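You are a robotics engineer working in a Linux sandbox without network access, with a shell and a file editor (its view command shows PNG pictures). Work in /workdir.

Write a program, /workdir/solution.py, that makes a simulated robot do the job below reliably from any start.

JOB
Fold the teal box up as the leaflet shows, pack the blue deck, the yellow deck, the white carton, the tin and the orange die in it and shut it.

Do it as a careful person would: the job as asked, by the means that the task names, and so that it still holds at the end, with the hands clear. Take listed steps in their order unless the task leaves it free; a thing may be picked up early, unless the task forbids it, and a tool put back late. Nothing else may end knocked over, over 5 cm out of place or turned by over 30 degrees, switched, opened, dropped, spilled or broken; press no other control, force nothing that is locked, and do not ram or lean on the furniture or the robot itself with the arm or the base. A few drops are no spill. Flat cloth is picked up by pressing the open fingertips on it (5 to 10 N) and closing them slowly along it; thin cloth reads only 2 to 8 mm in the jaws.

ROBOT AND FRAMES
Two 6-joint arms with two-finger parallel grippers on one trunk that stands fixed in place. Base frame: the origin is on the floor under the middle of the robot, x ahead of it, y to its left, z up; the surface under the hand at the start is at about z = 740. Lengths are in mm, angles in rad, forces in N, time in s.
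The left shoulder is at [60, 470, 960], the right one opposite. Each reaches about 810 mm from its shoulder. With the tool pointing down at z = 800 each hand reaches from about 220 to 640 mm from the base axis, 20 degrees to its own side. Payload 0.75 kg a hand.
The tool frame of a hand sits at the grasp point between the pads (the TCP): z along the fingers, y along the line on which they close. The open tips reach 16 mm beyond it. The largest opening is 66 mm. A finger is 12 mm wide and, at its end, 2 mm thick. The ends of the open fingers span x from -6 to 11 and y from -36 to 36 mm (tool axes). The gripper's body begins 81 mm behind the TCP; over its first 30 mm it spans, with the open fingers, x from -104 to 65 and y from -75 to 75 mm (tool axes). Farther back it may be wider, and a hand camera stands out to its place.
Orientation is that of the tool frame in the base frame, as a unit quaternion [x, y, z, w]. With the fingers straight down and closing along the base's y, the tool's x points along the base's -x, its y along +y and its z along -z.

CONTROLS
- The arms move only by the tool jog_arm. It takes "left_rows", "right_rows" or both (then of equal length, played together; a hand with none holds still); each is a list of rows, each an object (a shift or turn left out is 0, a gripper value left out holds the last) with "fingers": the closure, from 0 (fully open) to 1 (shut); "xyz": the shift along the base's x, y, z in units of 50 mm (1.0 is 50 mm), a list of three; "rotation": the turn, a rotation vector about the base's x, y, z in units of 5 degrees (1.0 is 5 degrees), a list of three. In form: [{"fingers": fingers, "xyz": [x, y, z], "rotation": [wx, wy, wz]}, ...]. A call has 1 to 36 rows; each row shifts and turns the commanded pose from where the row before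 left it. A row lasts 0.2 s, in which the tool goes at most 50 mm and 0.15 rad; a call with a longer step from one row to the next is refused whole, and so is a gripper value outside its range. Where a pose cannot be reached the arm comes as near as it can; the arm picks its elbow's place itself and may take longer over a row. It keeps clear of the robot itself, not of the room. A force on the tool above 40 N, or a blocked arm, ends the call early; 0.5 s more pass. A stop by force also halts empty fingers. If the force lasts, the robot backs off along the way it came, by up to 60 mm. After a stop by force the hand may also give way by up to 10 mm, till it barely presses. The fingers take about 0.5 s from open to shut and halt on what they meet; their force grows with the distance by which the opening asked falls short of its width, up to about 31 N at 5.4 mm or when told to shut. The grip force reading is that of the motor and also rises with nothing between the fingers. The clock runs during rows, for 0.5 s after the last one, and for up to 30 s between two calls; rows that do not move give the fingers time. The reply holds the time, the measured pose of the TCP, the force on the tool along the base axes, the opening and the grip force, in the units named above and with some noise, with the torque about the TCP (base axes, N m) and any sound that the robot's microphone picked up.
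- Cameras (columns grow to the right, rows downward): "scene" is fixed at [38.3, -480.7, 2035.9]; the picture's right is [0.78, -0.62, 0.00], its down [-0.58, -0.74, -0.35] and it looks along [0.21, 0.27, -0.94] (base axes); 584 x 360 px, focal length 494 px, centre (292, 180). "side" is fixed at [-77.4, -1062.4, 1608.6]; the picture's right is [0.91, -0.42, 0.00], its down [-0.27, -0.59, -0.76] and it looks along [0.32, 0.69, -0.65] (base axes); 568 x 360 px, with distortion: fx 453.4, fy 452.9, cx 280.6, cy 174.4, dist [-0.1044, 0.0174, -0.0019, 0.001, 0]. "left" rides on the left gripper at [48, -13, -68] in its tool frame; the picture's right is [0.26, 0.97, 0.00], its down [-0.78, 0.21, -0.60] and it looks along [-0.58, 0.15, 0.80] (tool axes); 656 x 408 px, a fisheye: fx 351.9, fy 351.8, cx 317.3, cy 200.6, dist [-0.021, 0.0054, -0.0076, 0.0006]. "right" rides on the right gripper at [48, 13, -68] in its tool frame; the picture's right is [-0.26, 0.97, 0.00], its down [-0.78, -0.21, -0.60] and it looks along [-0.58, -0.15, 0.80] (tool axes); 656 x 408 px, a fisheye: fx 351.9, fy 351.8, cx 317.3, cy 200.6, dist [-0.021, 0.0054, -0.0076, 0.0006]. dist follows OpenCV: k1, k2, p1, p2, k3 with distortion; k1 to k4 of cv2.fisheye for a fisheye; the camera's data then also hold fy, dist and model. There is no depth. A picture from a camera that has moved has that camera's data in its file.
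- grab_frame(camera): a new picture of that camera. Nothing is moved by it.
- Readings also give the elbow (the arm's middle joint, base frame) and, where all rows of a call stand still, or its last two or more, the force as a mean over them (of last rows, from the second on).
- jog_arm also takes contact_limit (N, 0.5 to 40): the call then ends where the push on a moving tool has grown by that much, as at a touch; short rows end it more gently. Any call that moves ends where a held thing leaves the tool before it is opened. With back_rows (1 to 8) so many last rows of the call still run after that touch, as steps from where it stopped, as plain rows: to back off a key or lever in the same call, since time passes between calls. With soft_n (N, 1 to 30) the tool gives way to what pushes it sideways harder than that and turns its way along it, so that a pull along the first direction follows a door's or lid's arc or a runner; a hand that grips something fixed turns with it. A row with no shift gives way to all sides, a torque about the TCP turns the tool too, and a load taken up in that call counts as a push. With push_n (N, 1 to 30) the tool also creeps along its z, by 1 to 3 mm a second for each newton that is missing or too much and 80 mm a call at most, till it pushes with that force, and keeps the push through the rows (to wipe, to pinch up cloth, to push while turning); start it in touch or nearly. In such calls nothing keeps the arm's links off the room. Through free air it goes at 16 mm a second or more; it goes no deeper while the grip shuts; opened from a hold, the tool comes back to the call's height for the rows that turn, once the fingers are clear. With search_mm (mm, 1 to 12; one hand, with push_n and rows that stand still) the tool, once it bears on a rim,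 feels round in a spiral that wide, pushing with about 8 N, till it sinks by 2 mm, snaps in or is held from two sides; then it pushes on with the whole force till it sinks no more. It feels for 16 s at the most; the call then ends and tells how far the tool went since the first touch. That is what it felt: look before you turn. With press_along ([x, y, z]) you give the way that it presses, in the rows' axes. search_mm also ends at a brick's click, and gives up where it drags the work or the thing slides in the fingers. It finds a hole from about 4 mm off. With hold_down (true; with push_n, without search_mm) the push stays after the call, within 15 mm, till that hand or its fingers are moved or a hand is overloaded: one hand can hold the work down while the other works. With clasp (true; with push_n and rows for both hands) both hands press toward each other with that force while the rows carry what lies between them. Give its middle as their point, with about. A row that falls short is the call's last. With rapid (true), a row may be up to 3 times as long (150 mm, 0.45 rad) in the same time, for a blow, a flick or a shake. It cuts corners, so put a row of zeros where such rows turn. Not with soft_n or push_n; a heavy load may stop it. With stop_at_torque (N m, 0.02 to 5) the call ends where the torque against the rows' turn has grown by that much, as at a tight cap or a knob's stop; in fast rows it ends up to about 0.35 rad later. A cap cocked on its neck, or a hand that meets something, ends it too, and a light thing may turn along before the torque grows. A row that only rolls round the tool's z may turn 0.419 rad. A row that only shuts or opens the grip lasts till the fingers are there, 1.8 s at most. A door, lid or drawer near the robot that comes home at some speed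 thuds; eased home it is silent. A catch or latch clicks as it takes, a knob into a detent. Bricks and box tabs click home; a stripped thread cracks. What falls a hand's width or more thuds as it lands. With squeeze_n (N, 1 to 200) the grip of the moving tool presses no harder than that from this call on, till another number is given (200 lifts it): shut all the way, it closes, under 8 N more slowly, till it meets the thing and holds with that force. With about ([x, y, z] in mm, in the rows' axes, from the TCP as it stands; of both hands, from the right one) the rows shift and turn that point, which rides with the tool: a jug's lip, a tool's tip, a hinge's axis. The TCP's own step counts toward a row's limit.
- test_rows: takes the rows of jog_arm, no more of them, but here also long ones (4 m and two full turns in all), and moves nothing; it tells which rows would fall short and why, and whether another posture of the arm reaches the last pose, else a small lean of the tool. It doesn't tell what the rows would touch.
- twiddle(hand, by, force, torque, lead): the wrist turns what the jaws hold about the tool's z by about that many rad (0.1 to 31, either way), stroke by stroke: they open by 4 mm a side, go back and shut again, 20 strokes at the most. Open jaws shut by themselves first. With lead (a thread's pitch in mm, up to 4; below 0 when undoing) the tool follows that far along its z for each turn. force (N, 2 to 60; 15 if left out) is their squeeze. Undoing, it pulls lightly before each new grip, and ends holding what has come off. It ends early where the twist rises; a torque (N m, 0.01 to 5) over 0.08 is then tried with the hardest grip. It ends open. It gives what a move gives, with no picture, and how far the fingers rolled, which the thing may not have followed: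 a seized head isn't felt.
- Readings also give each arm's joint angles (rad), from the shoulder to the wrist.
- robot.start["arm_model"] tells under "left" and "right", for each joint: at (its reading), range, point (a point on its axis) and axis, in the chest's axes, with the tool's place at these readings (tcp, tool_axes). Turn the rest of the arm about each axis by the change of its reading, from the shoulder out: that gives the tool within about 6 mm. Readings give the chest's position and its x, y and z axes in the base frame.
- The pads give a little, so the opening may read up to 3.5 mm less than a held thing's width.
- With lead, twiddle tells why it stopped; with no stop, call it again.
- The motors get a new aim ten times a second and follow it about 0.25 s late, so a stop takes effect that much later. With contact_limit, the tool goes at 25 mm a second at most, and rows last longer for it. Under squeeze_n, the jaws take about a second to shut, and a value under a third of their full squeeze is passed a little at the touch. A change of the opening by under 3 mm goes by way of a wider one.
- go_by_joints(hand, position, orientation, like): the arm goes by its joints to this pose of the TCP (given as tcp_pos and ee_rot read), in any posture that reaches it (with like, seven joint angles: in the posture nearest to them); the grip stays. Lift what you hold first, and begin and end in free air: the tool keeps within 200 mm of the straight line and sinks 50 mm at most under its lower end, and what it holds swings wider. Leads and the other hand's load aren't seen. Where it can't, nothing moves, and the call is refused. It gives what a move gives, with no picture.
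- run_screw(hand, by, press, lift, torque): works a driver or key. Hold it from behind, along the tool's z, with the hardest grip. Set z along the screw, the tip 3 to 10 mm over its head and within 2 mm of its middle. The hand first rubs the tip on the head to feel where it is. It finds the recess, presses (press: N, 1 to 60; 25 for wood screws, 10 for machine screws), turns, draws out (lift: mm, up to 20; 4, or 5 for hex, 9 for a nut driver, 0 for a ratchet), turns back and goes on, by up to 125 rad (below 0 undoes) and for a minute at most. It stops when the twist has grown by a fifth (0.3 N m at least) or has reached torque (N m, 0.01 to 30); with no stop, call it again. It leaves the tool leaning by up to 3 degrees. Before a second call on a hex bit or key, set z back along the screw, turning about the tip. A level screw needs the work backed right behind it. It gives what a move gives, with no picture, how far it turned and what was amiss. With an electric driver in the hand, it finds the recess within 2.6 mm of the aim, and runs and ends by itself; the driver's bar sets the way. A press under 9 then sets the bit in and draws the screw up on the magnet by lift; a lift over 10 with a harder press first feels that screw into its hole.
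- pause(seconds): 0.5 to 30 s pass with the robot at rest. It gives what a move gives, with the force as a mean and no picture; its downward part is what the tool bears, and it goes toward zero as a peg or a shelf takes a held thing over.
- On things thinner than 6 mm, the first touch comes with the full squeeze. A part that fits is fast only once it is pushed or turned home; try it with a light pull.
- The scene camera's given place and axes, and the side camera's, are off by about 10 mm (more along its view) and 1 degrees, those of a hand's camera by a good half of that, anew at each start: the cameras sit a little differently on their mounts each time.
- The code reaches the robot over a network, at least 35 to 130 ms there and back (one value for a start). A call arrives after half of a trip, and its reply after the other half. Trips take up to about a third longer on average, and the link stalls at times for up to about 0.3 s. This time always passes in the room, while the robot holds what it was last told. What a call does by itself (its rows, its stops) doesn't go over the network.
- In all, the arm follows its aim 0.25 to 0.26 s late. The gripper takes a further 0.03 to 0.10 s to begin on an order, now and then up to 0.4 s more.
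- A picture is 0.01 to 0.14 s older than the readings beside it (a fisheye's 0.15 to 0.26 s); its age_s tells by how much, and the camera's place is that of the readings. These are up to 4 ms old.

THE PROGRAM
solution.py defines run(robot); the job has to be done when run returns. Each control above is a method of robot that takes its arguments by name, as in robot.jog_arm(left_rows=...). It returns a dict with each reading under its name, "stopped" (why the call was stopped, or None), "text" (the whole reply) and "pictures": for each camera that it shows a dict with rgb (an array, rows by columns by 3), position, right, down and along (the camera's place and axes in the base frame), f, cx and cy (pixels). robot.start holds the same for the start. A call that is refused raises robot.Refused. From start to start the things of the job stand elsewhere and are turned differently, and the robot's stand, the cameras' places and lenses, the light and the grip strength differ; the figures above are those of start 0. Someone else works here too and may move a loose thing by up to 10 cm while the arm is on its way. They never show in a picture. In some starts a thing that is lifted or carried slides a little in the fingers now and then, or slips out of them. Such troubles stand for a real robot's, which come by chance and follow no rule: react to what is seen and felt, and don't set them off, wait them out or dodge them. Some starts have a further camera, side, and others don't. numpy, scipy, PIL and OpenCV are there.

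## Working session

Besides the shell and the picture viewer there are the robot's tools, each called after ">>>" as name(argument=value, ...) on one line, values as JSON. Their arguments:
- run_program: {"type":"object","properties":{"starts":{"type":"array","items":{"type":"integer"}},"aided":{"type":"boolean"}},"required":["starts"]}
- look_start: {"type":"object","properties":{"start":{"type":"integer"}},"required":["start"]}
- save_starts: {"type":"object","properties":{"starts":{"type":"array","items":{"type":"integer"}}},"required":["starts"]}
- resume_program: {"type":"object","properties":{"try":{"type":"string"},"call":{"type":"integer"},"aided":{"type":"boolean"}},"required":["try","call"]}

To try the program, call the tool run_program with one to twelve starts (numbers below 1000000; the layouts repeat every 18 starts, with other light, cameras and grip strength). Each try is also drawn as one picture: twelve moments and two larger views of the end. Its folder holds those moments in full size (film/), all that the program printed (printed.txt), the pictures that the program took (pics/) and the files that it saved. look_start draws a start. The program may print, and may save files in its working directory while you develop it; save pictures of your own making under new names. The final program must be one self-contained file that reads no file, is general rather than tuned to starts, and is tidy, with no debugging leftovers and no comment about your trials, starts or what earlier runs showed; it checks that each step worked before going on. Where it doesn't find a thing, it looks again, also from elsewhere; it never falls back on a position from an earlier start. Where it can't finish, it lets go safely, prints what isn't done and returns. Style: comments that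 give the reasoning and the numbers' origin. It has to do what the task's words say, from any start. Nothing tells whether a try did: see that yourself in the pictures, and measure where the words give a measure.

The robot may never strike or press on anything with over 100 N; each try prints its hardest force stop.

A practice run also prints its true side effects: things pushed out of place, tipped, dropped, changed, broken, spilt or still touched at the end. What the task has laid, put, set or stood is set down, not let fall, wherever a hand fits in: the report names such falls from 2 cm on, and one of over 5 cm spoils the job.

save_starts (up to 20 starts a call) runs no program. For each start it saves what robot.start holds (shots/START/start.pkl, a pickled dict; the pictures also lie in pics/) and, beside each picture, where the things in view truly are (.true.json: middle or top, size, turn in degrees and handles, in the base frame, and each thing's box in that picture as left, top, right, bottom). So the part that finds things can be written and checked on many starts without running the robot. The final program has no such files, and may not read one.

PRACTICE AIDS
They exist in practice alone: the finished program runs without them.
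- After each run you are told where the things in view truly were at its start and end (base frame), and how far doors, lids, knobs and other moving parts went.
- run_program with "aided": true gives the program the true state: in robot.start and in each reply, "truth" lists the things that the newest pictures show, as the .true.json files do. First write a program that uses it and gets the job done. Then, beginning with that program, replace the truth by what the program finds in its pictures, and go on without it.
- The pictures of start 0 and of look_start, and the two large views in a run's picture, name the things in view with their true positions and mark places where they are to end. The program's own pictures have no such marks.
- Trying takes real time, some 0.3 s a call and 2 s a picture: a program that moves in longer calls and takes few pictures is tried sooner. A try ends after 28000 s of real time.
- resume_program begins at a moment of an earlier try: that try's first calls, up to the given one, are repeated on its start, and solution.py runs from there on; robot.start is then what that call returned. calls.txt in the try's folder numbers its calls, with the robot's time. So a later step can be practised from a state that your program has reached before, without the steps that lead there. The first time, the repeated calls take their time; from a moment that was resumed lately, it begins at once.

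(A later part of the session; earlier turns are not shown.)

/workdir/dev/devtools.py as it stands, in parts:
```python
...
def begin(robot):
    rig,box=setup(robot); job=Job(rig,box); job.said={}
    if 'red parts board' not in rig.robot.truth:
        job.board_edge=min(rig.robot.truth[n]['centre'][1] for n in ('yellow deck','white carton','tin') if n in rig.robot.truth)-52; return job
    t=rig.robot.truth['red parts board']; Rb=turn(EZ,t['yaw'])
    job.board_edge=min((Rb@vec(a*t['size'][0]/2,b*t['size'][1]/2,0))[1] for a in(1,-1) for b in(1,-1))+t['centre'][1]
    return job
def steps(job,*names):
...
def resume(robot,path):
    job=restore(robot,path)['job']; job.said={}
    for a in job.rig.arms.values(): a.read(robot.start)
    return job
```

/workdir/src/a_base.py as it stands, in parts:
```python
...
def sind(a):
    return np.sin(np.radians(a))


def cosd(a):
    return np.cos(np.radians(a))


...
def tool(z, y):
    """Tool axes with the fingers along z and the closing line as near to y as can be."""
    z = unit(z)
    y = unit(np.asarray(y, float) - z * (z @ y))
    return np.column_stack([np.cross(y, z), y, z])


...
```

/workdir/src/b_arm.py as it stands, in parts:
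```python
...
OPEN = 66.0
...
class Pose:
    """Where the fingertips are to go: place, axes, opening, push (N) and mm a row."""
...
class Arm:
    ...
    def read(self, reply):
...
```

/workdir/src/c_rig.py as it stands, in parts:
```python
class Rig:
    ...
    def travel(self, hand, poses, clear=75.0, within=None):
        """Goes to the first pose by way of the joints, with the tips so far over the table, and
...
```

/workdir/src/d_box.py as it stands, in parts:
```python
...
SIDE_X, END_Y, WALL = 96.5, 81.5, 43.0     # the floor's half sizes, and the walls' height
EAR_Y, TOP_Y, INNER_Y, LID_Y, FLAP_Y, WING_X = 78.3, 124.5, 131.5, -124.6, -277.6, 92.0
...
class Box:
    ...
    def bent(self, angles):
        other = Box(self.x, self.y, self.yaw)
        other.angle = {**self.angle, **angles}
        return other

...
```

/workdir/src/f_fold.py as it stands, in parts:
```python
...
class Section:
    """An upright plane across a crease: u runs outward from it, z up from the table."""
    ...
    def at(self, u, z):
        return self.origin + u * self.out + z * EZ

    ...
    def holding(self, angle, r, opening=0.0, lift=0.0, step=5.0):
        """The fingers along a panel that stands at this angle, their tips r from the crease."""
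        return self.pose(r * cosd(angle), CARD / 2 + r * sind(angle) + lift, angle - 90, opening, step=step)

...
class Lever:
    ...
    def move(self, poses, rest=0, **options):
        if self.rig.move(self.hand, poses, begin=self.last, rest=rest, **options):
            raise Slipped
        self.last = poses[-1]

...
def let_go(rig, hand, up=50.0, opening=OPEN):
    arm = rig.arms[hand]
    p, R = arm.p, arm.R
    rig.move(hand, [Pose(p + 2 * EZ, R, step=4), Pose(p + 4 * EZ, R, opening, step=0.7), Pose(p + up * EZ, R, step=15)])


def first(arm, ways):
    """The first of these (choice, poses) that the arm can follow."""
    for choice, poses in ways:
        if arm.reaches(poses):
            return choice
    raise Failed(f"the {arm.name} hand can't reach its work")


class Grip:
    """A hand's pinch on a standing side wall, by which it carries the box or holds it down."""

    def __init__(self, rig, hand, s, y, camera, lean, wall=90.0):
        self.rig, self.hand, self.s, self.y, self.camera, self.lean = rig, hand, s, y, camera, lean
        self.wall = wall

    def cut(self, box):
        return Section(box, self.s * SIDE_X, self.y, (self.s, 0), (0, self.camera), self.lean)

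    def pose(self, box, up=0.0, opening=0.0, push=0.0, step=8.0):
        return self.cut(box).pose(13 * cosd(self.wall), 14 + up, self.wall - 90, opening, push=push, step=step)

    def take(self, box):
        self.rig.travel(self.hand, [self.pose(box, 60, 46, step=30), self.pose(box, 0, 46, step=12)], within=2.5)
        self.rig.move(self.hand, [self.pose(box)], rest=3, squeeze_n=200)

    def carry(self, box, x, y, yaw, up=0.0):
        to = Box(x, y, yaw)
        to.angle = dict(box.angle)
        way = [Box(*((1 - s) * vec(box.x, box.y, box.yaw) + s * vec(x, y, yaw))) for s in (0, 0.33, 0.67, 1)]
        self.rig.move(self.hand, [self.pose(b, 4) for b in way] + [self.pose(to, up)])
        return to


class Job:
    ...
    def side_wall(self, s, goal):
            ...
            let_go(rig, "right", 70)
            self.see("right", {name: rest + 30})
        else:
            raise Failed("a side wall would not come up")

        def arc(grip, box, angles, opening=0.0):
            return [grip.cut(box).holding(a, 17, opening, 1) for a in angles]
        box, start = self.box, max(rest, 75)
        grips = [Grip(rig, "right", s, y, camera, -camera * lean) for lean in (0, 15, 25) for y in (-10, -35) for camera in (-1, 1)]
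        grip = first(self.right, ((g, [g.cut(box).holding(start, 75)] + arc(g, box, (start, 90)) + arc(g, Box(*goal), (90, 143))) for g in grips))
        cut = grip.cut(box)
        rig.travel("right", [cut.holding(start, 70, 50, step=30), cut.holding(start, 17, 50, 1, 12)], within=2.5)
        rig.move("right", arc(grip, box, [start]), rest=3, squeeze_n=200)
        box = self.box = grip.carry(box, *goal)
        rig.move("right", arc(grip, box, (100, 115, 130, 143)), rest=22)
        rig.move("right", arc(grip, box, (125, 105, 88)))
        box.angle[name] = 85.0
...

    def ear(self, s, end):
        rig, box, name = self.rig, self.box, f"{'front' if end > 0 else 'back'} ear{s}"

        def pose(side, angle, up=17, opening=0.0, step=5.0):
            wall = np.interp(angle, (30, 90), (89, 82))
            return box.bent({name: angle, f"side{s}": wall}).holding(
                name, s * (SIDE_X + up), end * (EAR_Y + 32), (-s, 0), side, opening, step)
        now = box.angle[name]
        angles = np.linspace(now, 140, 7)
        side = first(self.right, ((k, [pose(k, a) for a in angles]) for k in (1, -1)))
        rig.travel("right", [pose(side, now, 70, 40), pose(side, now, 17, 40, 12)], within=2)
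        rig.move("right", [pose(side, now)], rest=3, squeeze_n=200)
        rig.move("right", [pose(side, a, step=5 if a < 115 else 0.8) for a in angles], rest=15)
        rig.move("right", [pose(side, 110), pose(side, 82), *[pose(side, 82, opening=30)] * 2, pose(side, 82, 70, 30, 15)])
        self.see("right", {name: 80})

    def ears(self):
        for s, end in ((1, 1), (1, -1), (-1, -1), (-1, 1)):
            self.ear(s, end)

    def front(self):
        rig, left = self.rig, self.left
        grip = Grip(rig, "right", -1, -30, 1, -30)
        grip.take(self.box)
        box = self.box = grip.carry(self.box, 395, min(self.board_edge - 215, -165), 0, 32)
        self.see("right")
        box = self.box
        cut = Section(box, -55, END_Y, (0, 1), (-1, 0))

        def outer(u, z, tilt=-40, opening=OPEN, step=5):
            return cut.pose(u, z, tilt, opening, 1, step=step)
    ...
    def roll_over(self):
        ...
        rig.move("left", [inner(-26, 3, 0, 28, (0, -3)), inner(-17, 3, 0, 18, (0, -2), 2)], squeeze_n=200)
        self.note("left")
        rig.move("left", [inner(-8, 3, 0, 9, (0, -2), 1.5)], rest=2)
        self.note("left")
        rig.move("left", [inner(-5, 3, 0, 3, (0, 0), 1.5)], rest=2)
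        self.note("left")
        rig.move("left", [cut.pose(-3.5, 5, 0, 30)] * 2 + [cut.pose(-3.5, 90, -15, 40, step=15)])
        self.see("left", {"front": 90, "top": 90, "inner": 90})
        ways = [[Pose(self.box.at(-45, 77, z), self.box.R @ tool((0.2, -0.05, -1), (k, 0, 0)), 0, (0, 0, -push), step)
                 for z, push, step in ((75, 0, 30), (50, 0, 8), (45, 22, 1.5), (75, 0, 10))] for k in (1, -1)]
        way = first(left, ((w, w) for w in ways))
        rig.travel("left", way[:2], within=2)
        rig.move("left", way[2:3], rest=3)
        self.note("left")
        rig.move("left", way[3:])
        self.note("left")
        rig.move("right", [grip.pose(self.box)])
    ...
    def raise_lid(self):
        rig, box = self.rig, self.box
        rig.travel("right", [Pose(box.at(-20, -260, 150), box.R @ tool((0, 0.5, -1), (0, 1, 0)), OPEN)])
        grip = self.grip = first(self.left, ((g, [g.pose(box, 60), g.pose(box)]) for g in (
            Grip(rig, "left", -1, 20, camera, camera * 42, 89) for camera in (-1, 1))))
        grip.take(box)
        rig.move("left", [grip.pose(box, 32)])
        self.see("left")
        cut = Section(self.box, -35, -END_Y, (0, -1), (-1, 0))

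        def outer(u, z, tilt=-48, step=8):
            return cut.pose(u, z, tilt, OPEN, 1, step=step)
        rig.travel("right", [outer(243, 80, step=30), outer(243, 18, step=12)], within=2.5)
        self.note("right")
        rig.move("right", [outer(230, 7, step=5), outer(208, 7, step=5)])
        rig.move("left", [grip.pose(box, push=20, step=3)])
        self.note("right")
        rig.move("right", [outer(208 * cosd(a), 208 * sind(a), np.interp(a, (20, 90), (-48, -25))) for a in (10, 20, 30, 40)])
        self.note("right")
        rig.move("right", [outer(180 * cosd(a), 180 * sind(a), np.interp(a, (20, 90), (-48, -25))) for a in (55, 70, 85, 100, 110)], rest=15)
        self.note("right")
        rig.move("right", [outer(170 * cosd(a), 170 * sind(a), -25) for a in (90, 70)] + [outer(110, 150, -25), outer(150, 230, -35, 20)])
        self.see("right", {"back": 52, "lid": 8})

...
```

```bash
cd /workdir; cat src/d_box.py src/e_cal.py dev/devtools.py; cat exp/e16.py exp/e17.py; cat build.sh; cat dev/ang.py dev/show.py; cat dev/mock.py
```

```text
# ---------------------------------------------------------------- the box

CARD = 2.5                    # the card's thickness
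MID = TABLE + CARD / 2
SIDE_X, END_Y, WALL = 96.5, 81.5, 43.0     # the floor's half sizes, and the walls' height
EAR_Y, TOP_Y, INNER_Y, LID_Y, FLAP_Y, WING_X = 78.3, 124.5, 131.5, -124.6, -277.6, 92.0


def _mirrored(half):
    return half + [(-x, y) for x, y in reversed(half)]


def _panels():
    """name -> (parent, point on the crease, its axis, outline), as the blank lies flat. The
    box's x runs across it, its y toward the wall that rolls over. A positive angle folds up."""
    panels = {
        "floor": (None, None, None, _mirrored([(SIDE_X, END_Y), (SIDE_X, -END_Y)])),
        "front": ("floor", (0, END_Y), EX, _mirrored([(96.5, TOP_Y), (96.5, END_Y)])),
        "top": ("front", (0, TOP_Y), EX, _mirrored([(93.2, INNER_Y), (93.2, TOP_Y)])),
        "inner": ("top", (0, INNER_Y), EX, _mirrored([(90, 171), (93.2, INNER_Y)])),
        "back": ("floor", (0, -END_Y), -EX, _mirrored([(96.5, -END_Y), (96.5, LID_Y)])),
        "lid": ("back", (0, LID_Y), -EX, _mirrored([(WING_X, LID_Y), (WING_X, FLAP_Y)])),
        "flap": ("lid", (0, FLAP_Y), -EX, _mirrored([(87.8, FLAP_Y), (76.2, -311.7)])),
    }
    for s in (1, -1):
        def flip(outline):
            return [(s * x, y) for x, y in outline][::s]
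        panels[f"side{s}"] = ("floor", (s * SIDE_X, 0), -s * EY, flip(
            [(SIDE_X, EAR_Y), (139.5, EAR_Y), (139.5, -EAR_Y), (SIDE_X, -EAR_Y)]))
        panels[f"front ear{s}"] = (f"side{s}", (0, EAR_Y), EX, flip(
            [(99.3, 132.8), (126.8, 132.8), (137.4, 113.6), (137.4, EAR_Y), (99.3, EAR_Y)]))
        panels[f"back ear{s}"] = (f"side{s}", (0, -EAR_Y), -EX, flip(
            [(99.3, -EAR_Y), (137.8, -EAR_Y), (137.8, -106.3), (128.2, -125.3), (99.3, -125.3)]))
        panels[f"wing{s}"] = ("lid", (s * WING_X, 0), -s * EY, flip(
            [(WING_X, -127.7), (105, -133.3), (118, -148), (128.1, -166.7), (128.1, -256.5), (WING_X, -269.6)]))
    return panels


PANELS = _panels()
TABS = [((s * 36, 174), (s * 68, 174))[::s] for s in (1, -1)]


class Box:
    """The box's place on the table and the angles of its creases (degrees)."""

    def __init__(self, x, y, yaw):
        self.x, self.y, self.yaw = x, y, yaw
        self.angle = {name: 0.0 for name in PANELS}

    @property
    def R(self):
        return turn(EZ, self.yaw)

    def at(self, x, y, z=0.0):
        """World place of a point given in the box's axes, z from the table."""
        return self.R @ vec(x, y, z) + [self.x, self.y, TABLE]

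    def local(self, p):
        return (np.asarray(p) - [self.x, self.y, TABLE]) @ self.R

    def frames(self):
        """Each panel's turn and shift from the flat blank into the world."""
        out = {}
        for name, (parent, point, axis, _) in PANELS.items():
            if parent is None:
                out[name] = (self.R, vec(self.x, self.y, MID))
            else:
                R, t = out[parent]
                R1, c = R @ turn(axis, self.angle[name]), vec(*point, 0)
                out[name] = (R1, t + R @ c - R1 @ c)
        return out

    def bent(self, angles):
        other = Box(self.x, self.y, self.yaw)
        other.angle = {**self.angle, **angles}
        return other

    def holding(self, name, x, y, along, side, opening=0.0, step=5.0):
        """Fingers that lie along a panel, their tips at (x, y) of the flat blank."""
        R, t = self.frames()[name]
        return Pose(R @ vec(x, y, 0) + t, tool(R @ vec(*along, 0), side * R[:, 2]), opening, step=step)


def _flat_outline(spacing=4.0):
    """Points along the flat blank's rim with their outward normals."""
    shapes = [np.array(p[3], np.float32) for p in PANELS.values()]
    edges = [(a, b) for s in shapes for a, b in zip(s, np.roll(s, -1, 0))] + [np.array(t) for t in TABS]
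    points, normals = [], []
    for a, b in edges:
        length = np.linalg.norm(b - a)
        d = (b - a) / length
        n = vec(-d[1], d[0])
        for s in np.arange(2.5, length - 2, spacing):
            p = a + s * d
            on_tab = abs(p[1] - 171) < 0.1 and 32 < abs(p[0]) < 72
            if not on_tab and all(cv2.pointPolygonTest(c, tuple(p + 6 * n), True) < -2 for c in shapes):
                points.append([*p, 0])
                normals.append([*n, 0])
    return np.array(points), np.array(normals)


RIM, RIM_NORMALS = _flat_outline()


def tealness(rgb):
    rgb = rgb.astype(np.float32)
    return (rgb[..., 1] + rgb[..., 2]) / 2 - rgb[..., 0]


def find_rim(view, points, normals, reach, shift=None):
    """Where, along the normal in the picture, teal ends near each projected point."""
    uv = view.project(points, shift)
    along = view.project(points + np.cross(normals, EZ), shift) - uv
    n = np.column_stack([along[:, 1], -along[:, 0]]) / (np.linalg.norm(along, axis=1)[:, None] + 1e-9)
    n *= np.sign(((view.project(points + normals, shift) - uv) * n).sum(1))[:, None]
    steps = np.arange(-reach - 4, reach + 4.1, 0.5)
    line = uv[:, None] + n[:, None] * steps[:, None]
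    teal, light = sample(tealness(view.rgb), line), sample(view.rgb.mean(2), line)
    at, height, k = peak(-gaussian_filter1d(np.nan_to_num(teal), 2, axis=1, order=1)[:, 8:-8], steps[8:-8])
    i = np.arange(len(uv))
    # What lies beyond has to be neither teal nor the black of the robot.
    ok = (height > 3) & (teal[i, k + 2] > 18) & (teal[i, k + 14] < 15) & (light[i, k + 14] > 55)
    return uv + n * at[:, None], n, ok & ~np.isnan(teal).any(1)


def fit_camera_to_blank(view, box, reaches, sigma=(0.1, 20.0)):
    """The camera's shift that lays the flat blank's rim over the one in the picture."""
    points, normals = RIM @ box.R.T + box.at(0, 0, CARD), RIM_NORMALS @ box.R.T
    x, prior = np.zeros(6), np.repeat(sigma, 3)
    for reach in reaches:
        found, n, ok = find_rim(view, points, normals, reach, x)
        fit = least_squares(lambda x: np.r_[((view.project(points[ok], x) - found[ok]) * n[ok]).sum(1), x / prior],
                            x, loss="cauchy", f_scale=max(0.7, reach / 5), x_scale=prior)
        x = fit.x
    error = np.abs(fit.fun[:-6])
    return x, fit.jac.T @ fit.jac, int((error < 1).sum()), ok.sum()


def camera_error(arm, q, pos, R):
    """The shift from the hand camera's place at joint angles q to a place (pos, R)."""
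    p1, R1, _ = arm.fk(q)
    return np.r_[log_rot(R.T @ arm.camera_axes @ R1.T), pos - p1 - R1 @ arm.camera_at]


def whiten(information, floor=(0.003, 0.5)):
    """Weights for a camera's shift; the floor stands for what the picture's fit can't know."""
    spread = np.linalg.inv(information) * 0.25 + np.diag(np.repeat(floor, 3) ** 2)
    return np.linalg.inv(np.linalg.cholesky(spread))


def calibrate_joints(arm, sightings):
    def residuals(x):
        return np.concatenate([W @ camera_error(arm, q + x, pos, R) for q, pos, R, W in sightings] + [x / 0.05])
    arm.offset = least_squares(residuals, arm.offset, loss="soft_l1", x_scale=0.01).x
    arm.local = np.zeros(6)


def sight_blank(rig, hand, box, reaches=(12, 8, 5, 3), floor=(0.006, 2.0)):
    view = rig.look(hand)
    shift, information, good, seen = fit_camera_to_blank(view, box, reaches)
    view.move(shift)
    return (view.q, view.pos, view.R, whiten(information, floor)), good, seen


def correct(rig, hand, box):
    arm = rig.arms[hand]
    (q, pos, R, W), good, seen = sight_blank(rig, hand, box, floor=(0.002, 0.2))
    before = arm.p
    arm.local = least_squares(lambda x: np.r_[W @ camera_error(arm, q + arm.offset + x, pos, R), x / 0.01],
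                              arm.local, x_scale=0.01).x
    return good, seen, arm.p - before


import pickle, os
np.set_printoptions(suppress=True, linewidth=200, precision=1)
TN={'front wall':'front','wall top':'top','inner wall':'inner','back wall':'back','lid':'lid','lid flap':'flap','left side':'side1','right side':'side-1','left front ear':'front ear1','right front ear':'front ear-1','left back ear':'back ear1','right back ear':'back ear-1','left lid wing':'wing1','right lid wing':'wing-1'}
class Spy:
    """counts calls, keeps the truth"""
    def __init__(s,robot,n=0):
        s._r=robot; s.n=n; s.start=robot.start; s.truth={}; s.Refused=robot.Refused; s.log=[]; s.views=[]; s.fresh=set(); s.take(robot.start)
    def take(s,r):
        if 'truth' in r and r.get('pictures'):
            s.fresh=set()
            for t in r['truth']: s.truth[t['name']]=t; s.fresh.add(t['name'])
    def __getattr__(s,name):
        def f(**k):
            s.n+=1; r=getattr(s._r,name)(**k); s.take(r); s.last=r
            extra=[l for l in r['text'].split('\n') if not l.startswith(('left_','right_','chest','time','taken','stops so','left joints','right joints','truth'))]
            extra=[l[:150] for l in extra if l and not l.startswith(('stopped','stops so'))]
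            if extra or r['stopped'] and 'held thing' not in r['stopped']: print('  !!',s.n,(r['stopped'] or '')[:90],extra)
            s.log.append((s.n,name,k,{a:b for a,b in r.items() if a!='pictures'}))
            return r
        return f
def angles(spy):
    return {TN[n[9:]]:round(t["now"]) for n,t in spy.truth.items() if n[9:] in TN and n in spy.fresh and abs(t["now"])>=1.5}
def true_box(spy):
    t=spy.truth['teal box']; b=Box(t['centre'][0],t['centre'][1],wrap(t['yaw']-180))
    for n,u in spy.truth.items():
        if n[9:] in TN: b.angle[TN[n[9:]]]=u['now']
    return b
def status(rig,box,h,msg=''):
    a=rig.arms[h]; t=rig.robot.truth.get('teal box',{})
    Rb=box.R.T@a.R
    I=lambda v:','.join('%d'%round(x) for x in v)
    print(f'{rig.robot.n} {msg} {h[0]} p',','.join('%.1f'%x for x in box.local(a.p)),'z',I(Rb[:,2]*100),'op',a.opening,'g',a.grip,'F',I(a.force@box.R),*(('|',I(t.get('centre')),t.get('yaw'),t.get('tilt'),str(angles(rig.robot)).replace("'",'').replace(': ','=')) if rig.robot.log and rig.robot.log[-1][1]=='grab_frame' else ()))
def save(rig,name,**state):
    r=rig.robot; rig.robot=None
    pickle.dump((r.n,r.truth,{k:(v.__dict__ if False else v) for k,v in dict(state,rig=rig).items()}),open(f'ck_{name}.pkl','wb')); rig.robot=r
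    print('==',name,r.n)
def restore(robot,path):
    n,truth,state=pickle.load(open('/workdir/runs/'+path,'rb'))
    spy=Spy(robot,n); spy.truth={**truth,**spy.truth}; state['rig'].robot=spy
    return state
import sys,types
_m=types.ModuleType('sol'); sys.modules['sol']=_m
for _n,_c in list(globals().items()):
    if isinstance(_c,type) and _c.__module__==__name__: _c.__module__='sol'; setattr(_m,_n,_c)
def true_box(spy):
    t=spy.truth['teal box']; b=Box(t['centre'][0],t['centre'][1],wrap(t['yaw']-180))
    for n,u in spy.truth.items():
        if n[9:] in TN: b.angle[TN[n[9:]]]=u['now']
    ys=[]
    for n,s in (('teal box front wall',1),('teal box back wall',-1)):
        if n in spy.fresh: ys.append(np.degrees(np.arctan2(*(s*np.array(spy.truth[n]['axis'])[1::-1]))))
    if ys: b.yaw=b.yaw+np.clip(wrap(np.mean(ys)-b.yaw,180),-.5,.5)
    return b
def peek(rig,h='right',msg='',cam=None):
    rig.look(cam or h); rig.box=rig.box if 'MOCK' in globals() else update_box(rig); status(rig,rig.box,h,msg); return rig.box
def setup(robot):
    rig=Rig(Spy(robot)); box=rig.box=true_box(rig.robot)
    for h in HANDS:
        v=View(h,robot.start['pictures'][h]); rig.place_view(v,rig.arms[h]); calibrate_mount(rig.arms[h],v)
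    R=box.R; park(rig,'right')
    for h,views in (('left',(((0,170,170),(-.0,-.45,-1),(1,0,0)),((-60,130,150),(.4,-.5,-1),(0,1,0)),((30,150,200),(.4,-.7,-1),(.5,1,0)))),
                    ('right',(((0,-60,150),(-.5,0,-1),(0,1,0)),((-40,0,130),(0,-.4,-1),(-1,.3,0)),((60,-20,130),(.1,-.3,-1),(-1,0,0)),((0,-120,150),(0,.1,-1),(-1,0,0))))):
        S=[]; a=rig.arms[h]
        for (x,y,z),zz,yy in views:
            try: rig.travel(h,[Pose(box.at(x,y,z),R@tool(zz,yy))])
            except Failed as e: print(e); continue
            s,good,seen=sight_blank(rig,h,box,(40,30,20,12,8,5,3)); S.append(s); calibrate_joints(a,S)
        if h=='left': rig.go(h,[Pose((330,300,1000),tool((0,0,-1),(0,1,0)))])
    return rig,box

def update_box(rig):
    b=true_box(rig.robot)
    if 'teal box' not in rig.robot.fresh: b.x,b.y,b.yaw=rig.box.x,rig.box.y,rig.box.yaw; print('   (box not in view)')
    for n,m in TN.items():
        if 'teal box '+n not in rig.robot.fresh: b.angle[m]=rig.box.angle[m]
    return b


def dbg(*a): print(*a,end=' ')
def park(rig,h):
    s=1 if h=='left' else -1
    rig.travel(h,[Pose((330,s*330,900),tool((0,0,-1),(0,1,0)))])
SH={'front':'F','top':'T','inner':'I','back':'B','lid':'L','flap':'P','side1':'s+','side-1':'s-','front ear1':'fe+','front ear-1':'fe-','back ear1':'be+','back ear-1':'be-','wing1':'w+','wing-1':'w-'}
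def _note(job,h,cam=None):
    rig=job.rig; v=rig.look(cam or h); a=rig.arms[h]; spy=rig.robot
    if 'MOCK' in globals(): print(); return
    spy.views.append((spy.n,cam or h,v.pos,v.R,a.q.copy(),a.opening,(job.box.x,job.box.y,job.box.yaw,dict(job.box.angle)),{n:spy.truth[n] for n in spy.fresh}))
    t=spy.truth['teal box']; I=lambda v:','.join('%d'%round(x) for x in v)
    A={k:v for k,v in angles(spy).items() if abs(v-job.said.get(k,0))>=3}; job.said.update(A)
    print(f'[{spy.n}{h[0]}',I(job.box.local(a.p)),'o%.0f'%a.opening,'F'+I(a.force@job.box.R),'|',*((I(t['centre'][:2]),'%d'%wrap(t['yaw']-180),*(['t%d'%t['tilt']] if t['tilt']>1 else [])) if 'teal box' in spy.fresh else ()),*['%s=%d'%(SH[k],v) for k,v in A.items()],end=']\n')
def _see(job,h,expect={}):
    job.box.angle.update(expect); _note(job,h)
    if 'MOCK' not in globals(): job.rig.box=job.box; job.box=update_box(job.rig)
def _survey(job):
    b=job.box; job.rig.travel('right',[Pose(b.at(0,-40,150),b.R@tool((0,0,-1),(-1,0,0)),OPEN)]); job.see('right')
Job.see,Job.note,Job.survey=_see,_note,_survey
def begin(robot):
    rig,box=setup(robot); job=Job(rig,box); job.said={}
    if 'red parts board' not in rig.robot.truth:
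        job.board_edge=min(rig.robot.truth[n]['centre'][1] for n in ('yellow deck','white carton','tin') if n in rig.robot.truth)-52; return job
    t=rig.robot.truth['red parts board']; Rb=turn(EZ,t['yaw'])
    job.board_edge=min((Rb@vec(a*t['size'][0]/2,b*t['size'][1]/2,0))[1] for a in(1,-1) for b in(1,-1))+t['centre'][1]
    return job
def steps(job,*names):
    try:
        for n in names:
            getattr(job,n)(); save(job.rig,n,job=job)
    except Failed as e:
        if 'MOCK' in globals(): raise
        print('FAILED',e)
    finally:
        r=job.rig.robot; pickle.dump((r.log,r.views),open('log.pkl','wb'))

def resume(robot,path):
    job=restore(robot,path)['job']; job.said={}
    for a in job.rig.arms.values(): a.read(robot.start)
    return job

def run(robot):
    steps(begin(robot),'side_walls','ears','front')

def run(robot):
    if 'MOCK' in globals(): return steps(begin(robot),'side_walls','ears','front','roll_over','raise_lid','wings','flap')
    t=robot.start['time']; k=min((abs(t-T),k) for k,T in ((2,378.8),(9,502),(0,391)))[1]
    job=resume(robot,f'040_start{k}/ck_ears.pkl'); print(k,t)
    job.survey()
    if min(job.box.angle[n] for n in ('side1','side-1','front ear1','front ear-1'))<60: return
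    steps(job,'front','roll_over','raise_lid','wings','flap')
#!/bin/bash
cd /workdir; cat src/[a-y]_*.py dev/devtools.py "$1" > solution.py; python3 -m py_compile solution.py
import pickle,sys,glob,numpy as np
run=sorted(glob.glob('/workdir/runs/'+sys.argv[1]+'*'))[-1]
log,views=pickle.load(open(run+'/log.pkl','rb'))
SH={'front wall':'F','wall top':'T','inner wall':'I','back wall':'B','lid':'L','lid flap':'P','left side':'s+','right side':'s-','left front ear':'fe+','right front ear':'fe-','left back ear':'be+','right back ear':'be-','left lid wing':'w+','right lid wing':'w-'}
want=sys.argv[3:]
for n,cam,pos,R,q,op,box,T in views:
    if n<int(sys.argv[2]): continue
    print(n,*['%s=%.1f(z%.0f)'%(k,T['teal box '+m]['now'],T['teal box '+m]['centre'][2]-740) for m,k in SH.items() if 'teal box '+m in T and k in want])
import sys,glob,cv2,numpy as np,os
# show.py run [n1 n2 ...|-k for last k] 
run=sorted(glob.glob('/workdir/runs/'+sys.argv[1]+'*'))[-1] if sys.argv[1]!='L' else sorted(glob.glob('/workdir/runs/*'))[-1]
fs=sorted(glob.glob(run+'/pics/*.png'),key=lambda f:int(os.path.basename(f).split('_')[0])); fs=[f for f in fs if '/000_' not in f]
a=sys.argv[2:]; cols=3
if a and a[0].startswith('c'): cols=int(a[0][1:]); a=a[1:]
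if not a: print([os.path.basename(f)[:-4] for f in fs]); sys.exit()
if a[0].startswith('-'): fs=fs[int(a[0]):]
else: fs=[fs[int(i)] for i in a]
ims=[]
for f in fs:
    im=cv2.imread(f)
    if 'left' in f or 'right' in f: im=cv2.rotate(im,cv2.ROTATE_180)
    im=(255*(im/255.)**0.75).astype(np.uint8)
    im=cv2.resize(im,(656,408),interpolation=cv2.INTER_CUBIC); cv2.putText(im,os.path.basename(f)[:-4],(4,18),0,.6,(0,255,255),2); ims.append(im)
cols=min(cols,len(ims))
while len(ims)%cols: ims.append(ims[0]*0)
g=np.vstack([np.hstack(ims[i:i+cols]) for i in range(0,len(ims),cols)])
if g.shape[1]>1600: g=cv2.resize(g,None,fx=1600/g.shape[1],fy=1600/g.shape[1],interpolation=cv2.INTER_AREA)
cv2.imwrite('/tmp/a.png',g)
# dry run: perfect arms, stale pictures.  mock.py START
import sys,os,pickle,runpy,numpy as np,io,contextlib
from scipy.spatial.transform import Rotation as Rot
os.makedirs('/tmp/mock',exist_ok=True); os.chdir('/tmp/mock')
G=runpy.run_path('/workdir/solution.py'); G=G['run'].__globals__
st=pickle.load(open(f'/workdir/shots/{sys.argv[1]}/start.pkl','rb'))
import json
th={}
for c in ['scene','side','left','right']:
    for t in json.load(open(f'/workdir/shots/{sys.argv[1]}/pics/000_{c}.true.json'))['things']: th[t['name']]=t
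st['truth']=list(th.values())
class Rb:
    start=st
    class Refused(Exception): pass
    def __getattr__(s,n):
        def f(**k):
            for h in('left','right'):
                rows=k.get(h+'_rows',[]); assert len(rows)<=36
                for r in rows: assert np.linalg.norm(r['xyz'])<1 and np.linalg.norm(r['rotation'])*5<8.59,r
            return dict(stopped=None,text='',pictures={k['camera']:st['pictures'][k['camera']]} if 'camera' in k else {})
        return f
play=G['Rig'].play
def play2(self,plans,**o):
    r=play(self,plans,**o)
    for h in plans:
        a=self.arms[h]; a.q=a.order+a.droop(a.q)-a.bias-a.slack-a.give(a.q,a.push); a.opening=a.opening_asked; a.grip=10
    return r
G['Rig'].play=play2
G['MOCK']=True
if 'correct' in G: G['correct']=lambda *a,**k:None
if 'calibrate_joints' in G: G['calibrate_joints']=lambda *a,**k:None
G['sight_blank']=lambda *a,**k:(0,0,0)
G['calibrate_mount']=lambda *a,**k:None
b=io.StringIO()
try:
    with contextlib.redirect_stdout(b): G['run'](Rb())
    print('mock ok')
finally:
    if len(sys.argv)>2: print(b.getvalue())
```

>>> resume_program(try="040_start2", call=135, aided=true)

```text
start 2: the program ran to its end; ended at 530 s after 76 calls; force stops 0; side effects: travel box right side is still touched; travel box roll is still touched; picture: runs/050_start2/film.png
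truly, at the start (base frame, mm): teal box middle [419.0, -180.0, 741.0], turned 177.0 degrees; blue deck middle [484.0, 151.0, 758.0], turned -87.0 degrees; teal box inside top [418.0, -182.0, 743.0], turned 177.0 degrees; yellow deck middle [483.0, 55.0, 758.0], turned -94.0 degrees; white carton middle [383.0, 56.0, 762.0], turned -85.0 degrees; tin middle [384.0, 152.0, 761.0], turned -90.0 degrees; orange die middle [293.0, 104.0, 761.0], turned -76.0 degrees; red parts board middle [388.0, 104.0, 744.0], turned -90.0 degrees; teal box right side middle [301.0, -174.0, 741.0], turned to 0.0 degrees (shut 90.0, open 0.0); teal box inner wall middle [427.0, -28.0, 741.0], turned to 0.0 degrees (shut 90.0, open 0.0); teal box right front ear middle [306.0, -69.0, 741.0], turned to -0.0 degrees (shut 90.0, open 0.0); teal box wall top middle [425.0, -52.0, 741.0], turned to -0.0 degrees (shut 90.0, open 0.0); teal box front wall middle [424.0, -77.0, 741.0], turned to -0.0 degrees (shut 90.0, open 0.0); teal box right back ear middle [295.0, -276.0, 741.0], turned to 0.0 degrees (shut 90.0, open 0.0); teal box back wall middle [413.0, -283.0, 741.0], turned to -0.0 degrees (shut 90.0, open 0.0); teal box left side middle [537.0, -187.0, 741.0], turned to 0.0 degrees (shut 90.0, open 0.0)
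truly, at the end (base frame, mm): teal box middle [416.0, -95.0, 741.0], turned 179.0 degrees; blue deck middle [484.0, 155.0, 758.0], turned -87.0 degrees; teal box inside top [416.0, -97.0, 743.0], turned 179.0 degrees; yellow deck middle [484.0, 59.0, 758.0], turned -94.0 degrees; white carton middle [384.0, 58.0, 762.0], turned -85.0 degrees; tin middle [384.0, 154.0, 761.0], turned -90.0 degrees; orange die middle [294.0, 106.0, 761.0], turned -76.0 degrees; teal box right side middle [319.0, -94.0, 763.0], turned to 89.1 degrees (shut 90.0, open 0.0); teal box right front ear middle [347.0, -16.0, 763.0], turned to 89.5 degrees (shut 90.0, open 0.0); teal box inner wall middle [417.0, -20.0, 764.0], turned to 91.6 degrees (shut 90.0, open 0.0); teal box wall top middle [417.0, -17.0, 785.0], turned to 87.5 degrees (shut 90.0, open 0.0); teal box front wall middle [417.0, -13.0, 763.0], turned to 89.3 degrees (shut 90.0, open 0.0); teal box right back ear middle [341.0, -179.0, 763.0], turned to 73.4 degrees (shut 90.0, open 0.0); teal box lid flap middle [413.0, -342.0, 861.0], turned to 1.4 degrees (shut 90.0, open 0.0); teal box back wall middle [415.0, -198.0, 742.0], turned to 0.1 degrees (shut 90.0, open 0.0); teal box left front ear middle [487.0, -18.0, 764.0], turned to 89.5 degrees (shut 90.0, open 0.0)
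truly, parts that move: teal box right side turns from 90 (shut) to 0 (open) degrees: 0 at the start, 0 to 90 on the way, 89.1 at the end; teal box inner wall turns from 90 (shut) to 0 (open) degrees: 0 at the start, 0 to 103.3 on the way, 91.6 at the end; teal box right front ear turns from 90 (shut) to 0 (open) degrees: -0 at the start, -0 to 107.2 on the way, 89.5 at the end; teal box wall top turns from 90 (shut) to 0 (open) degrees: -0 at the start, -0 to 96.9 on the way, 87.5 at the end; teal box front wall turns from 90 (shut) to 0 (open) degrees: -0 at the start, -0 to 91.4 on the way, 89.3 at the end; teal box right back ear turns from 90 (shut) to 0 (open) degrees: 0 at the start, 0 to 73.6 on the way, 73.4 at the end; teal box back wall turns from 90 (shut) to 0 (open) degrees: -0 at the start, -1.6 to 0.3 on the way, 0.1 at the end; teal box left side turns from 90 (shut) to 0 (open) degrees: 0 at the start, 0 to 80.9 on the way, 80.9 at the end
2 377.1
[137r -2,-41,148 o66 F2,3,-1 | 408,-186 -10 s-=81 fe-=79 be-=74 s+=81 be+=64 fe+=74]
[145r -93,-43,44 o2 F0,0,-3 | 398,-228 -1 t7]
[153l -53,85,85 o66 F-4,8,1 | 396,-236 -3 I=6 T=8 F=58 fe+=80]
[157l -50,83,79 o40 F2,-1,-2 | 386,-120 -3 s-=89 fe-=88 T=5 F=75 fe+=85]
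[159l -52,37,59 o33 F-3,7,5 | 387,-120 -3 I=12 fe-=107 T=66 F=91 fe+=102]
[161l -59,113,107 o20 F1,-2,-2 | 387,-120 -2 I=2 fe-=87 T=34 F=51]
== front 161
[163l -56,154,46 o0 F-2,2,1 | 388,-120 -2 fe+=80]
[165l -50,101,57 o57 F0,0,2 | 388,-120 -2 T=42 F=72 fe+=85]
[167l -48,79,52 o60 F-1,4,3 | 388,-120 -2 F=87 fe+=92]
[169l -48,67,39 o57 F-2,2,5 | 388,-120 -2 I=10 fe-=90 T=62 F=90 fe+=98]
[171l -51,68,1 o30 F0,3,6 | 388,-120 -2 I=54 T=97 fe+=90]
[173l -51,73,1 o21 F3,-7,-2 | 388,-120 -2 I=82 T=83]
[176l -52,79,1 o10 F1,-3,0 | 389,-119 -1 I=100 T=80]
  !! 177  ['heard: click, click']
[178l -52,80,2 o9 F0,1,-3 | 389,-118 -1]
[180l -54,81,85 o40 F3,-4,-1 | 389,-118 -1]
[183l -46,79,43 o0 F-4,6,22 | 389,-118 -1 I=92 T=87]
[185l -47,79,73 o0 F0,0,-1 | 388,-117 -1]
[189r -79,-24,112 o46 F2,2,-14 | 416,-101 -1]
== roll_over 189
[197l -99,26,41 o2 F3,-3,-4 | 410,-91 -1]
[201r -36,-303,41 o66 F-2,0,2 | 410,-91 -2]
[204r -36,-269,31 o66 F2,-1,-2 | 415,-93 -1 L=3]
[206r -34,-214,157 o66 F0,-1,-3 | 415,-94 -1 L=40]
[209r -35,15,186 o66 F-3,-3,0 | 416,-95 -1]
[211r -34,-196,254 o66 F0,1,-1 | 416,-95 -1]
== raise_lid 211
FAILED the right hand can't reach its work
```

```bash
cd /workdir; head -3 runs/050_start2/calls.txt; sed -n '50,56p' runs/050_start2/calls.txt | cut -c1-150; wc -l runs/050_start2/calls.txt; ls runs/050_start2 runs/050_start2/film; python3 dev/ang.py 050 183 F T I s+ s- be+ be- B L
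```

```text
1 3.3 s jog_arm
2 8.1 s jog_arm
3 8.2 s grab_frame
50 121.2 s jog_arm
51 122.6 s jog_arm
52 124.8 s jog_arm
53 132.0 s jog_arm
54 135.0 s jog_arm
55 137.8 s jog_arm
56 139.7 s jog_arm
211 runs/050_start2/calls.txt
runs/050_start2:
calls.txt
ck_front.pkl
ck_raise_lid.pkl
ck_roll_over.pkl
film
film.png
log.pkl
pics
printed.txt
solution.py

runs/050_start2/film:
00_377s.png
01_400s.png
02_400s.png
03_424s.png
04_447s.png
05_447s.png
06_471s.png
07_471s.png
08_496s.png
09_523s.png
10_523s.png
11_530s.png
183 F=90.6(z23) T=87.1(z45) I=92.0(z24) B=-0.1(z2) s-=89.1(z23) be-=73.5(z23)
185 F=89.3(z23) T=87.4(z45) I=91.7(z24) B=-0.1(z2) s-=89.1(z23) be-=73.5(z23)
189 F=89.3(z23) T=87.4(z45) I=91.7(z24) B=-0.2(z2) s-=89.1(z23) be+=63.6(z23) be-=73.5(z23)
197 F=89.3(z47) T=87.5(z69) I=91.6(z48) B=-1.0(z22) s-=89.1(z47) be-=73.4(z45)
201 F=89.3(z48) T=87.5(z69) I=91.6(z48) L=-0.2(z18) s-=89.0(z47) be-=73.4(z45)
204 F=89.3(z23) T=87.5(z45) I=91.6(z24) L=3.0(z12) s-=89.1(z23) be-=73.4(z23)
206 F=89.3(z23) T=87.5(z45) I=91.6(z24) L=40.2(z65) s-=89.1(z23) be-=73.4(z23)
209 F=89.3(z23) T=87.5(z45) I=91.6(z24) B=0.1(z2) s-=89.1(z23) be-=73.4(z23)
211 F=89.3(z23) T=87.5(z45) I=91.6(z24) B=0.1(z2) s-=89.1(z23) be-=73.4(z23)
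```

View /workdir/runs/050_start2/film.png

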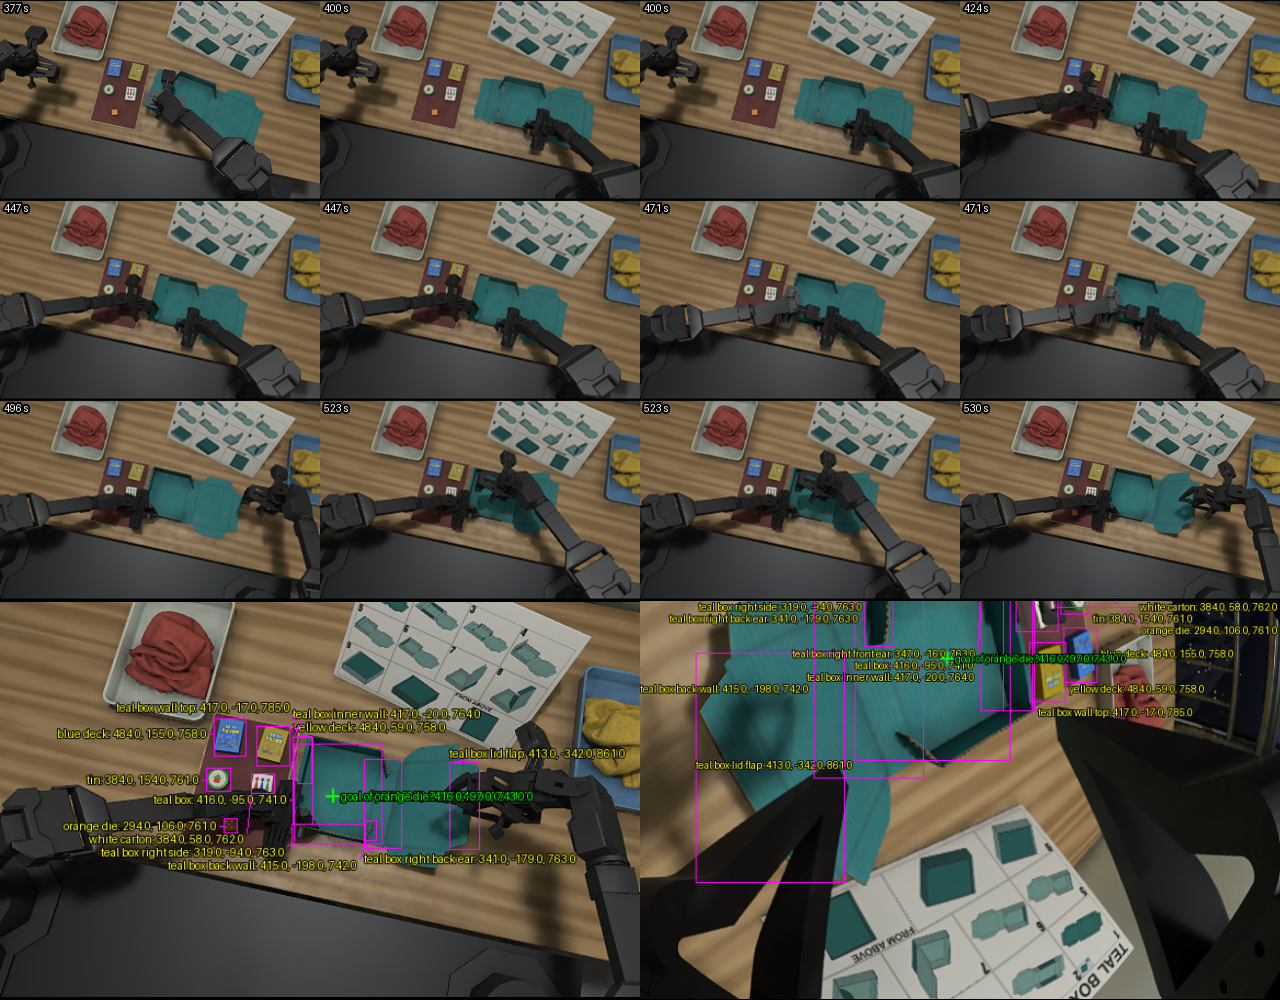

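```bash
cd /workdir; python3 - <<'E'
s=open('src/f_fold.py').read()
a=s.index('class Grip:'); b=s.index('    def take(self, box):')
s=s[:a]+'''class Grip:
    """A hand's pinch on a standing wall, by which it carries the box or holds it down."""

    def __init__(self, rig, hand, x, y, camera, lean, wall=90.0):
        self.rig, self.hand, self.x, self.y, self.camera, self.lean = rig, hand, x, y, camera, lean
        self.wall = wall

    def cut(self, box):
        if abs(self.x) == SIDE_X:
            return Section(box, self.x, self.y, (self.x, 0), (0, self.camera), self.lean)
        return Section(box, self.x, self.y, (0, self.y), (self.camera, 0), self.lean)

    def pose(self, box, up=0.0, opening=0.0, push=0.0, step=8.0):
        return self.cut(box).pose(13 * cosd(self.wall), 14 + up, self.wall - 90, opening, push=push, step=step)

'''+s[b:]
s=s.replace('Grip(rig, "right", s, y, camera, -camera * lean)','Grip(rig, "right", s * SIDE_X, y, camera, -camera * lean)')
s=s.replace('Grip(rig, "right", -1, -30, 1, -30)','Grip(rig, "right", -SIDE_X, -30, 1, -30)')
a=s.index('    def ear(self, s, end):'); b=s.index('    def ears(self):')
s=s[:a]+'''    def ear(self, s, end, most=140, r=32, low=17):
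        rig, box, name = self.rig, self.box, f"{'front' if end > 0 else 'back'} ear{s}"
        latched = box.angle["inner"] > 80

        def pose(side, angle, up=low, opening=0.0, step=5.0):
            wall = 89 if latched else np.interp(angle, (30, 90), (89, 82))
            return box.bent({name: angle, f"side{s}": wall}).holding(
                name, s * (SIDE_X + up), end * (EAR_Y + r), (-s, 0), side, opening, step)
        now = box.angle[name]
        angles = np.linspace(now, most, 7)
        side = first(self.right, ((k, [pose(k, a) for a in angles]) for k in (1, -1)))
        rig.travel("right", [pose(side, now, 70, 40), pose(side, now, low, 40, 12)], within=2)
        rig.move("right", [pose(side, now)], rest=3, squeeze_n=200)
        rig.move("right", [pose(side, a, step=5 if a < 115 else 0.8) for a in angles], rest=15)
        self.note("right")
        free = 0.58 * most
        rig.move("right", [pose(side, 110), pose(side, free), *[pose(side, free, opening=30)] * 2, pose(side, free, 70, 30, 15)])
        self.see("right", {name: free})

'''+s[b:]
a=s.index('        ways = [[Pose(self.box.at(-45, 77, z)'); b=s.index('        cut = Section(self.box, -35, -END_Y')
s=s[:a]+'''        self.pin(22)
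        rig.move("right", [grip.pose(self.box)])
        let_go(rig, "right", 80, 46)
        self.see("right")

    def pin(self, force):
        """The left fingertips press on the top of the front wall."""
        ways = [[Pose(self.box.at(-30, 78, z), self.box.R @ tool((0.25, -0.4, -1), (k, 0, 0)), 0, (0, 0, -push), step)
                 for z, push, step in ((75, 0, 30), (50, 0, 8), (45, force, 1.5))] for k in (1, -1)]
        way = first(self.left, ((w, w) for w in ways))
        self.rig.travel("left", way[:2], within=2)
        self.rig.move("left", way[2:], rest=3)
        self.note("left")

    def back_ears(self):
        for s in (-1, 1):
            for _ in range(3):
                if self.box.angle[f"back ear{s}"] > 85:
                    break
                self.ear(s, -1, 160, 38, 20)
        let_go(self.rig, "left", 40, 0)

    def raise_lid(self):
        rig, box = self.rig, self.box
        rig.travel("right", [Pose(box.at(-20, -260, 150), box.R @ tool((0, 0.5, -1), (0, 1, 0)), OPEN)])
        grip = self.grip = first(self.left, ((g, [g.pose(box, 60), g.pose(box)]) for g in (
            Grip(rig, "left", -45, 78, -1, lean) for lean in (10, 18, 25))))
        grip.take(box)
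        box = self.box = grip.carry(box, 405, min(self.board_edge - 115, -100), 0, 32)
        self.see("left")
'''+s[b:]
s=s.replace('''[outer(180 * cosd(a), 180 * sind(a), np.interp(a, (20, 90), (-48, -25))) for a in (55, 70, 85, 100, 110)], rest=15)''','''[outer(170 * cosd(a), 170 * sind(a), -35) for a in (55, 70, 85, 100, 105)], rest=15)''')
s=s.replace('''[outer(170 * cosd(a), 170 * sind(a), -25) for a in (90, 70)] + [outer(110, 150, -25), outer(150, 230, -35, 20)]''','''[outer(170 * cosd(a), 170 * sind(a), -35) for a in (90, 70, 50)] + [outer(150, 140, -35), outer(190, 230, -35, 20)]''')
open('src/f_fold.py','w').write(s)
E
cat > exp/e18.py <<'E'

def run(robot):
    if 'MOCK' in globals(): return steps(begin(robot),'side_walls','ears','front','roll_over','back_ears','raise_lid','wings','flap')
    job=resume(robot,'050_start2/ck_front.pkl')
    job.grip=Grip(job.rig, "right", -SIDE_X, -30, 1, -30, 89)
    steps(job,'roll_over','back_ears','raise_lid','wings','flap')
E
./build.sh exp/e18.py; python3 dev/mock.py 2 2>&1 | tail -5; sed -n '159,163p' runs/050_start2/calls.txt
```

```text
mock ok
159 432.3 s grab_frame
160 435.8 s jog_arm
161 435.9 s grab_frame
162 438.3 s jog_arm
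163 438.3 s grab_frame
```

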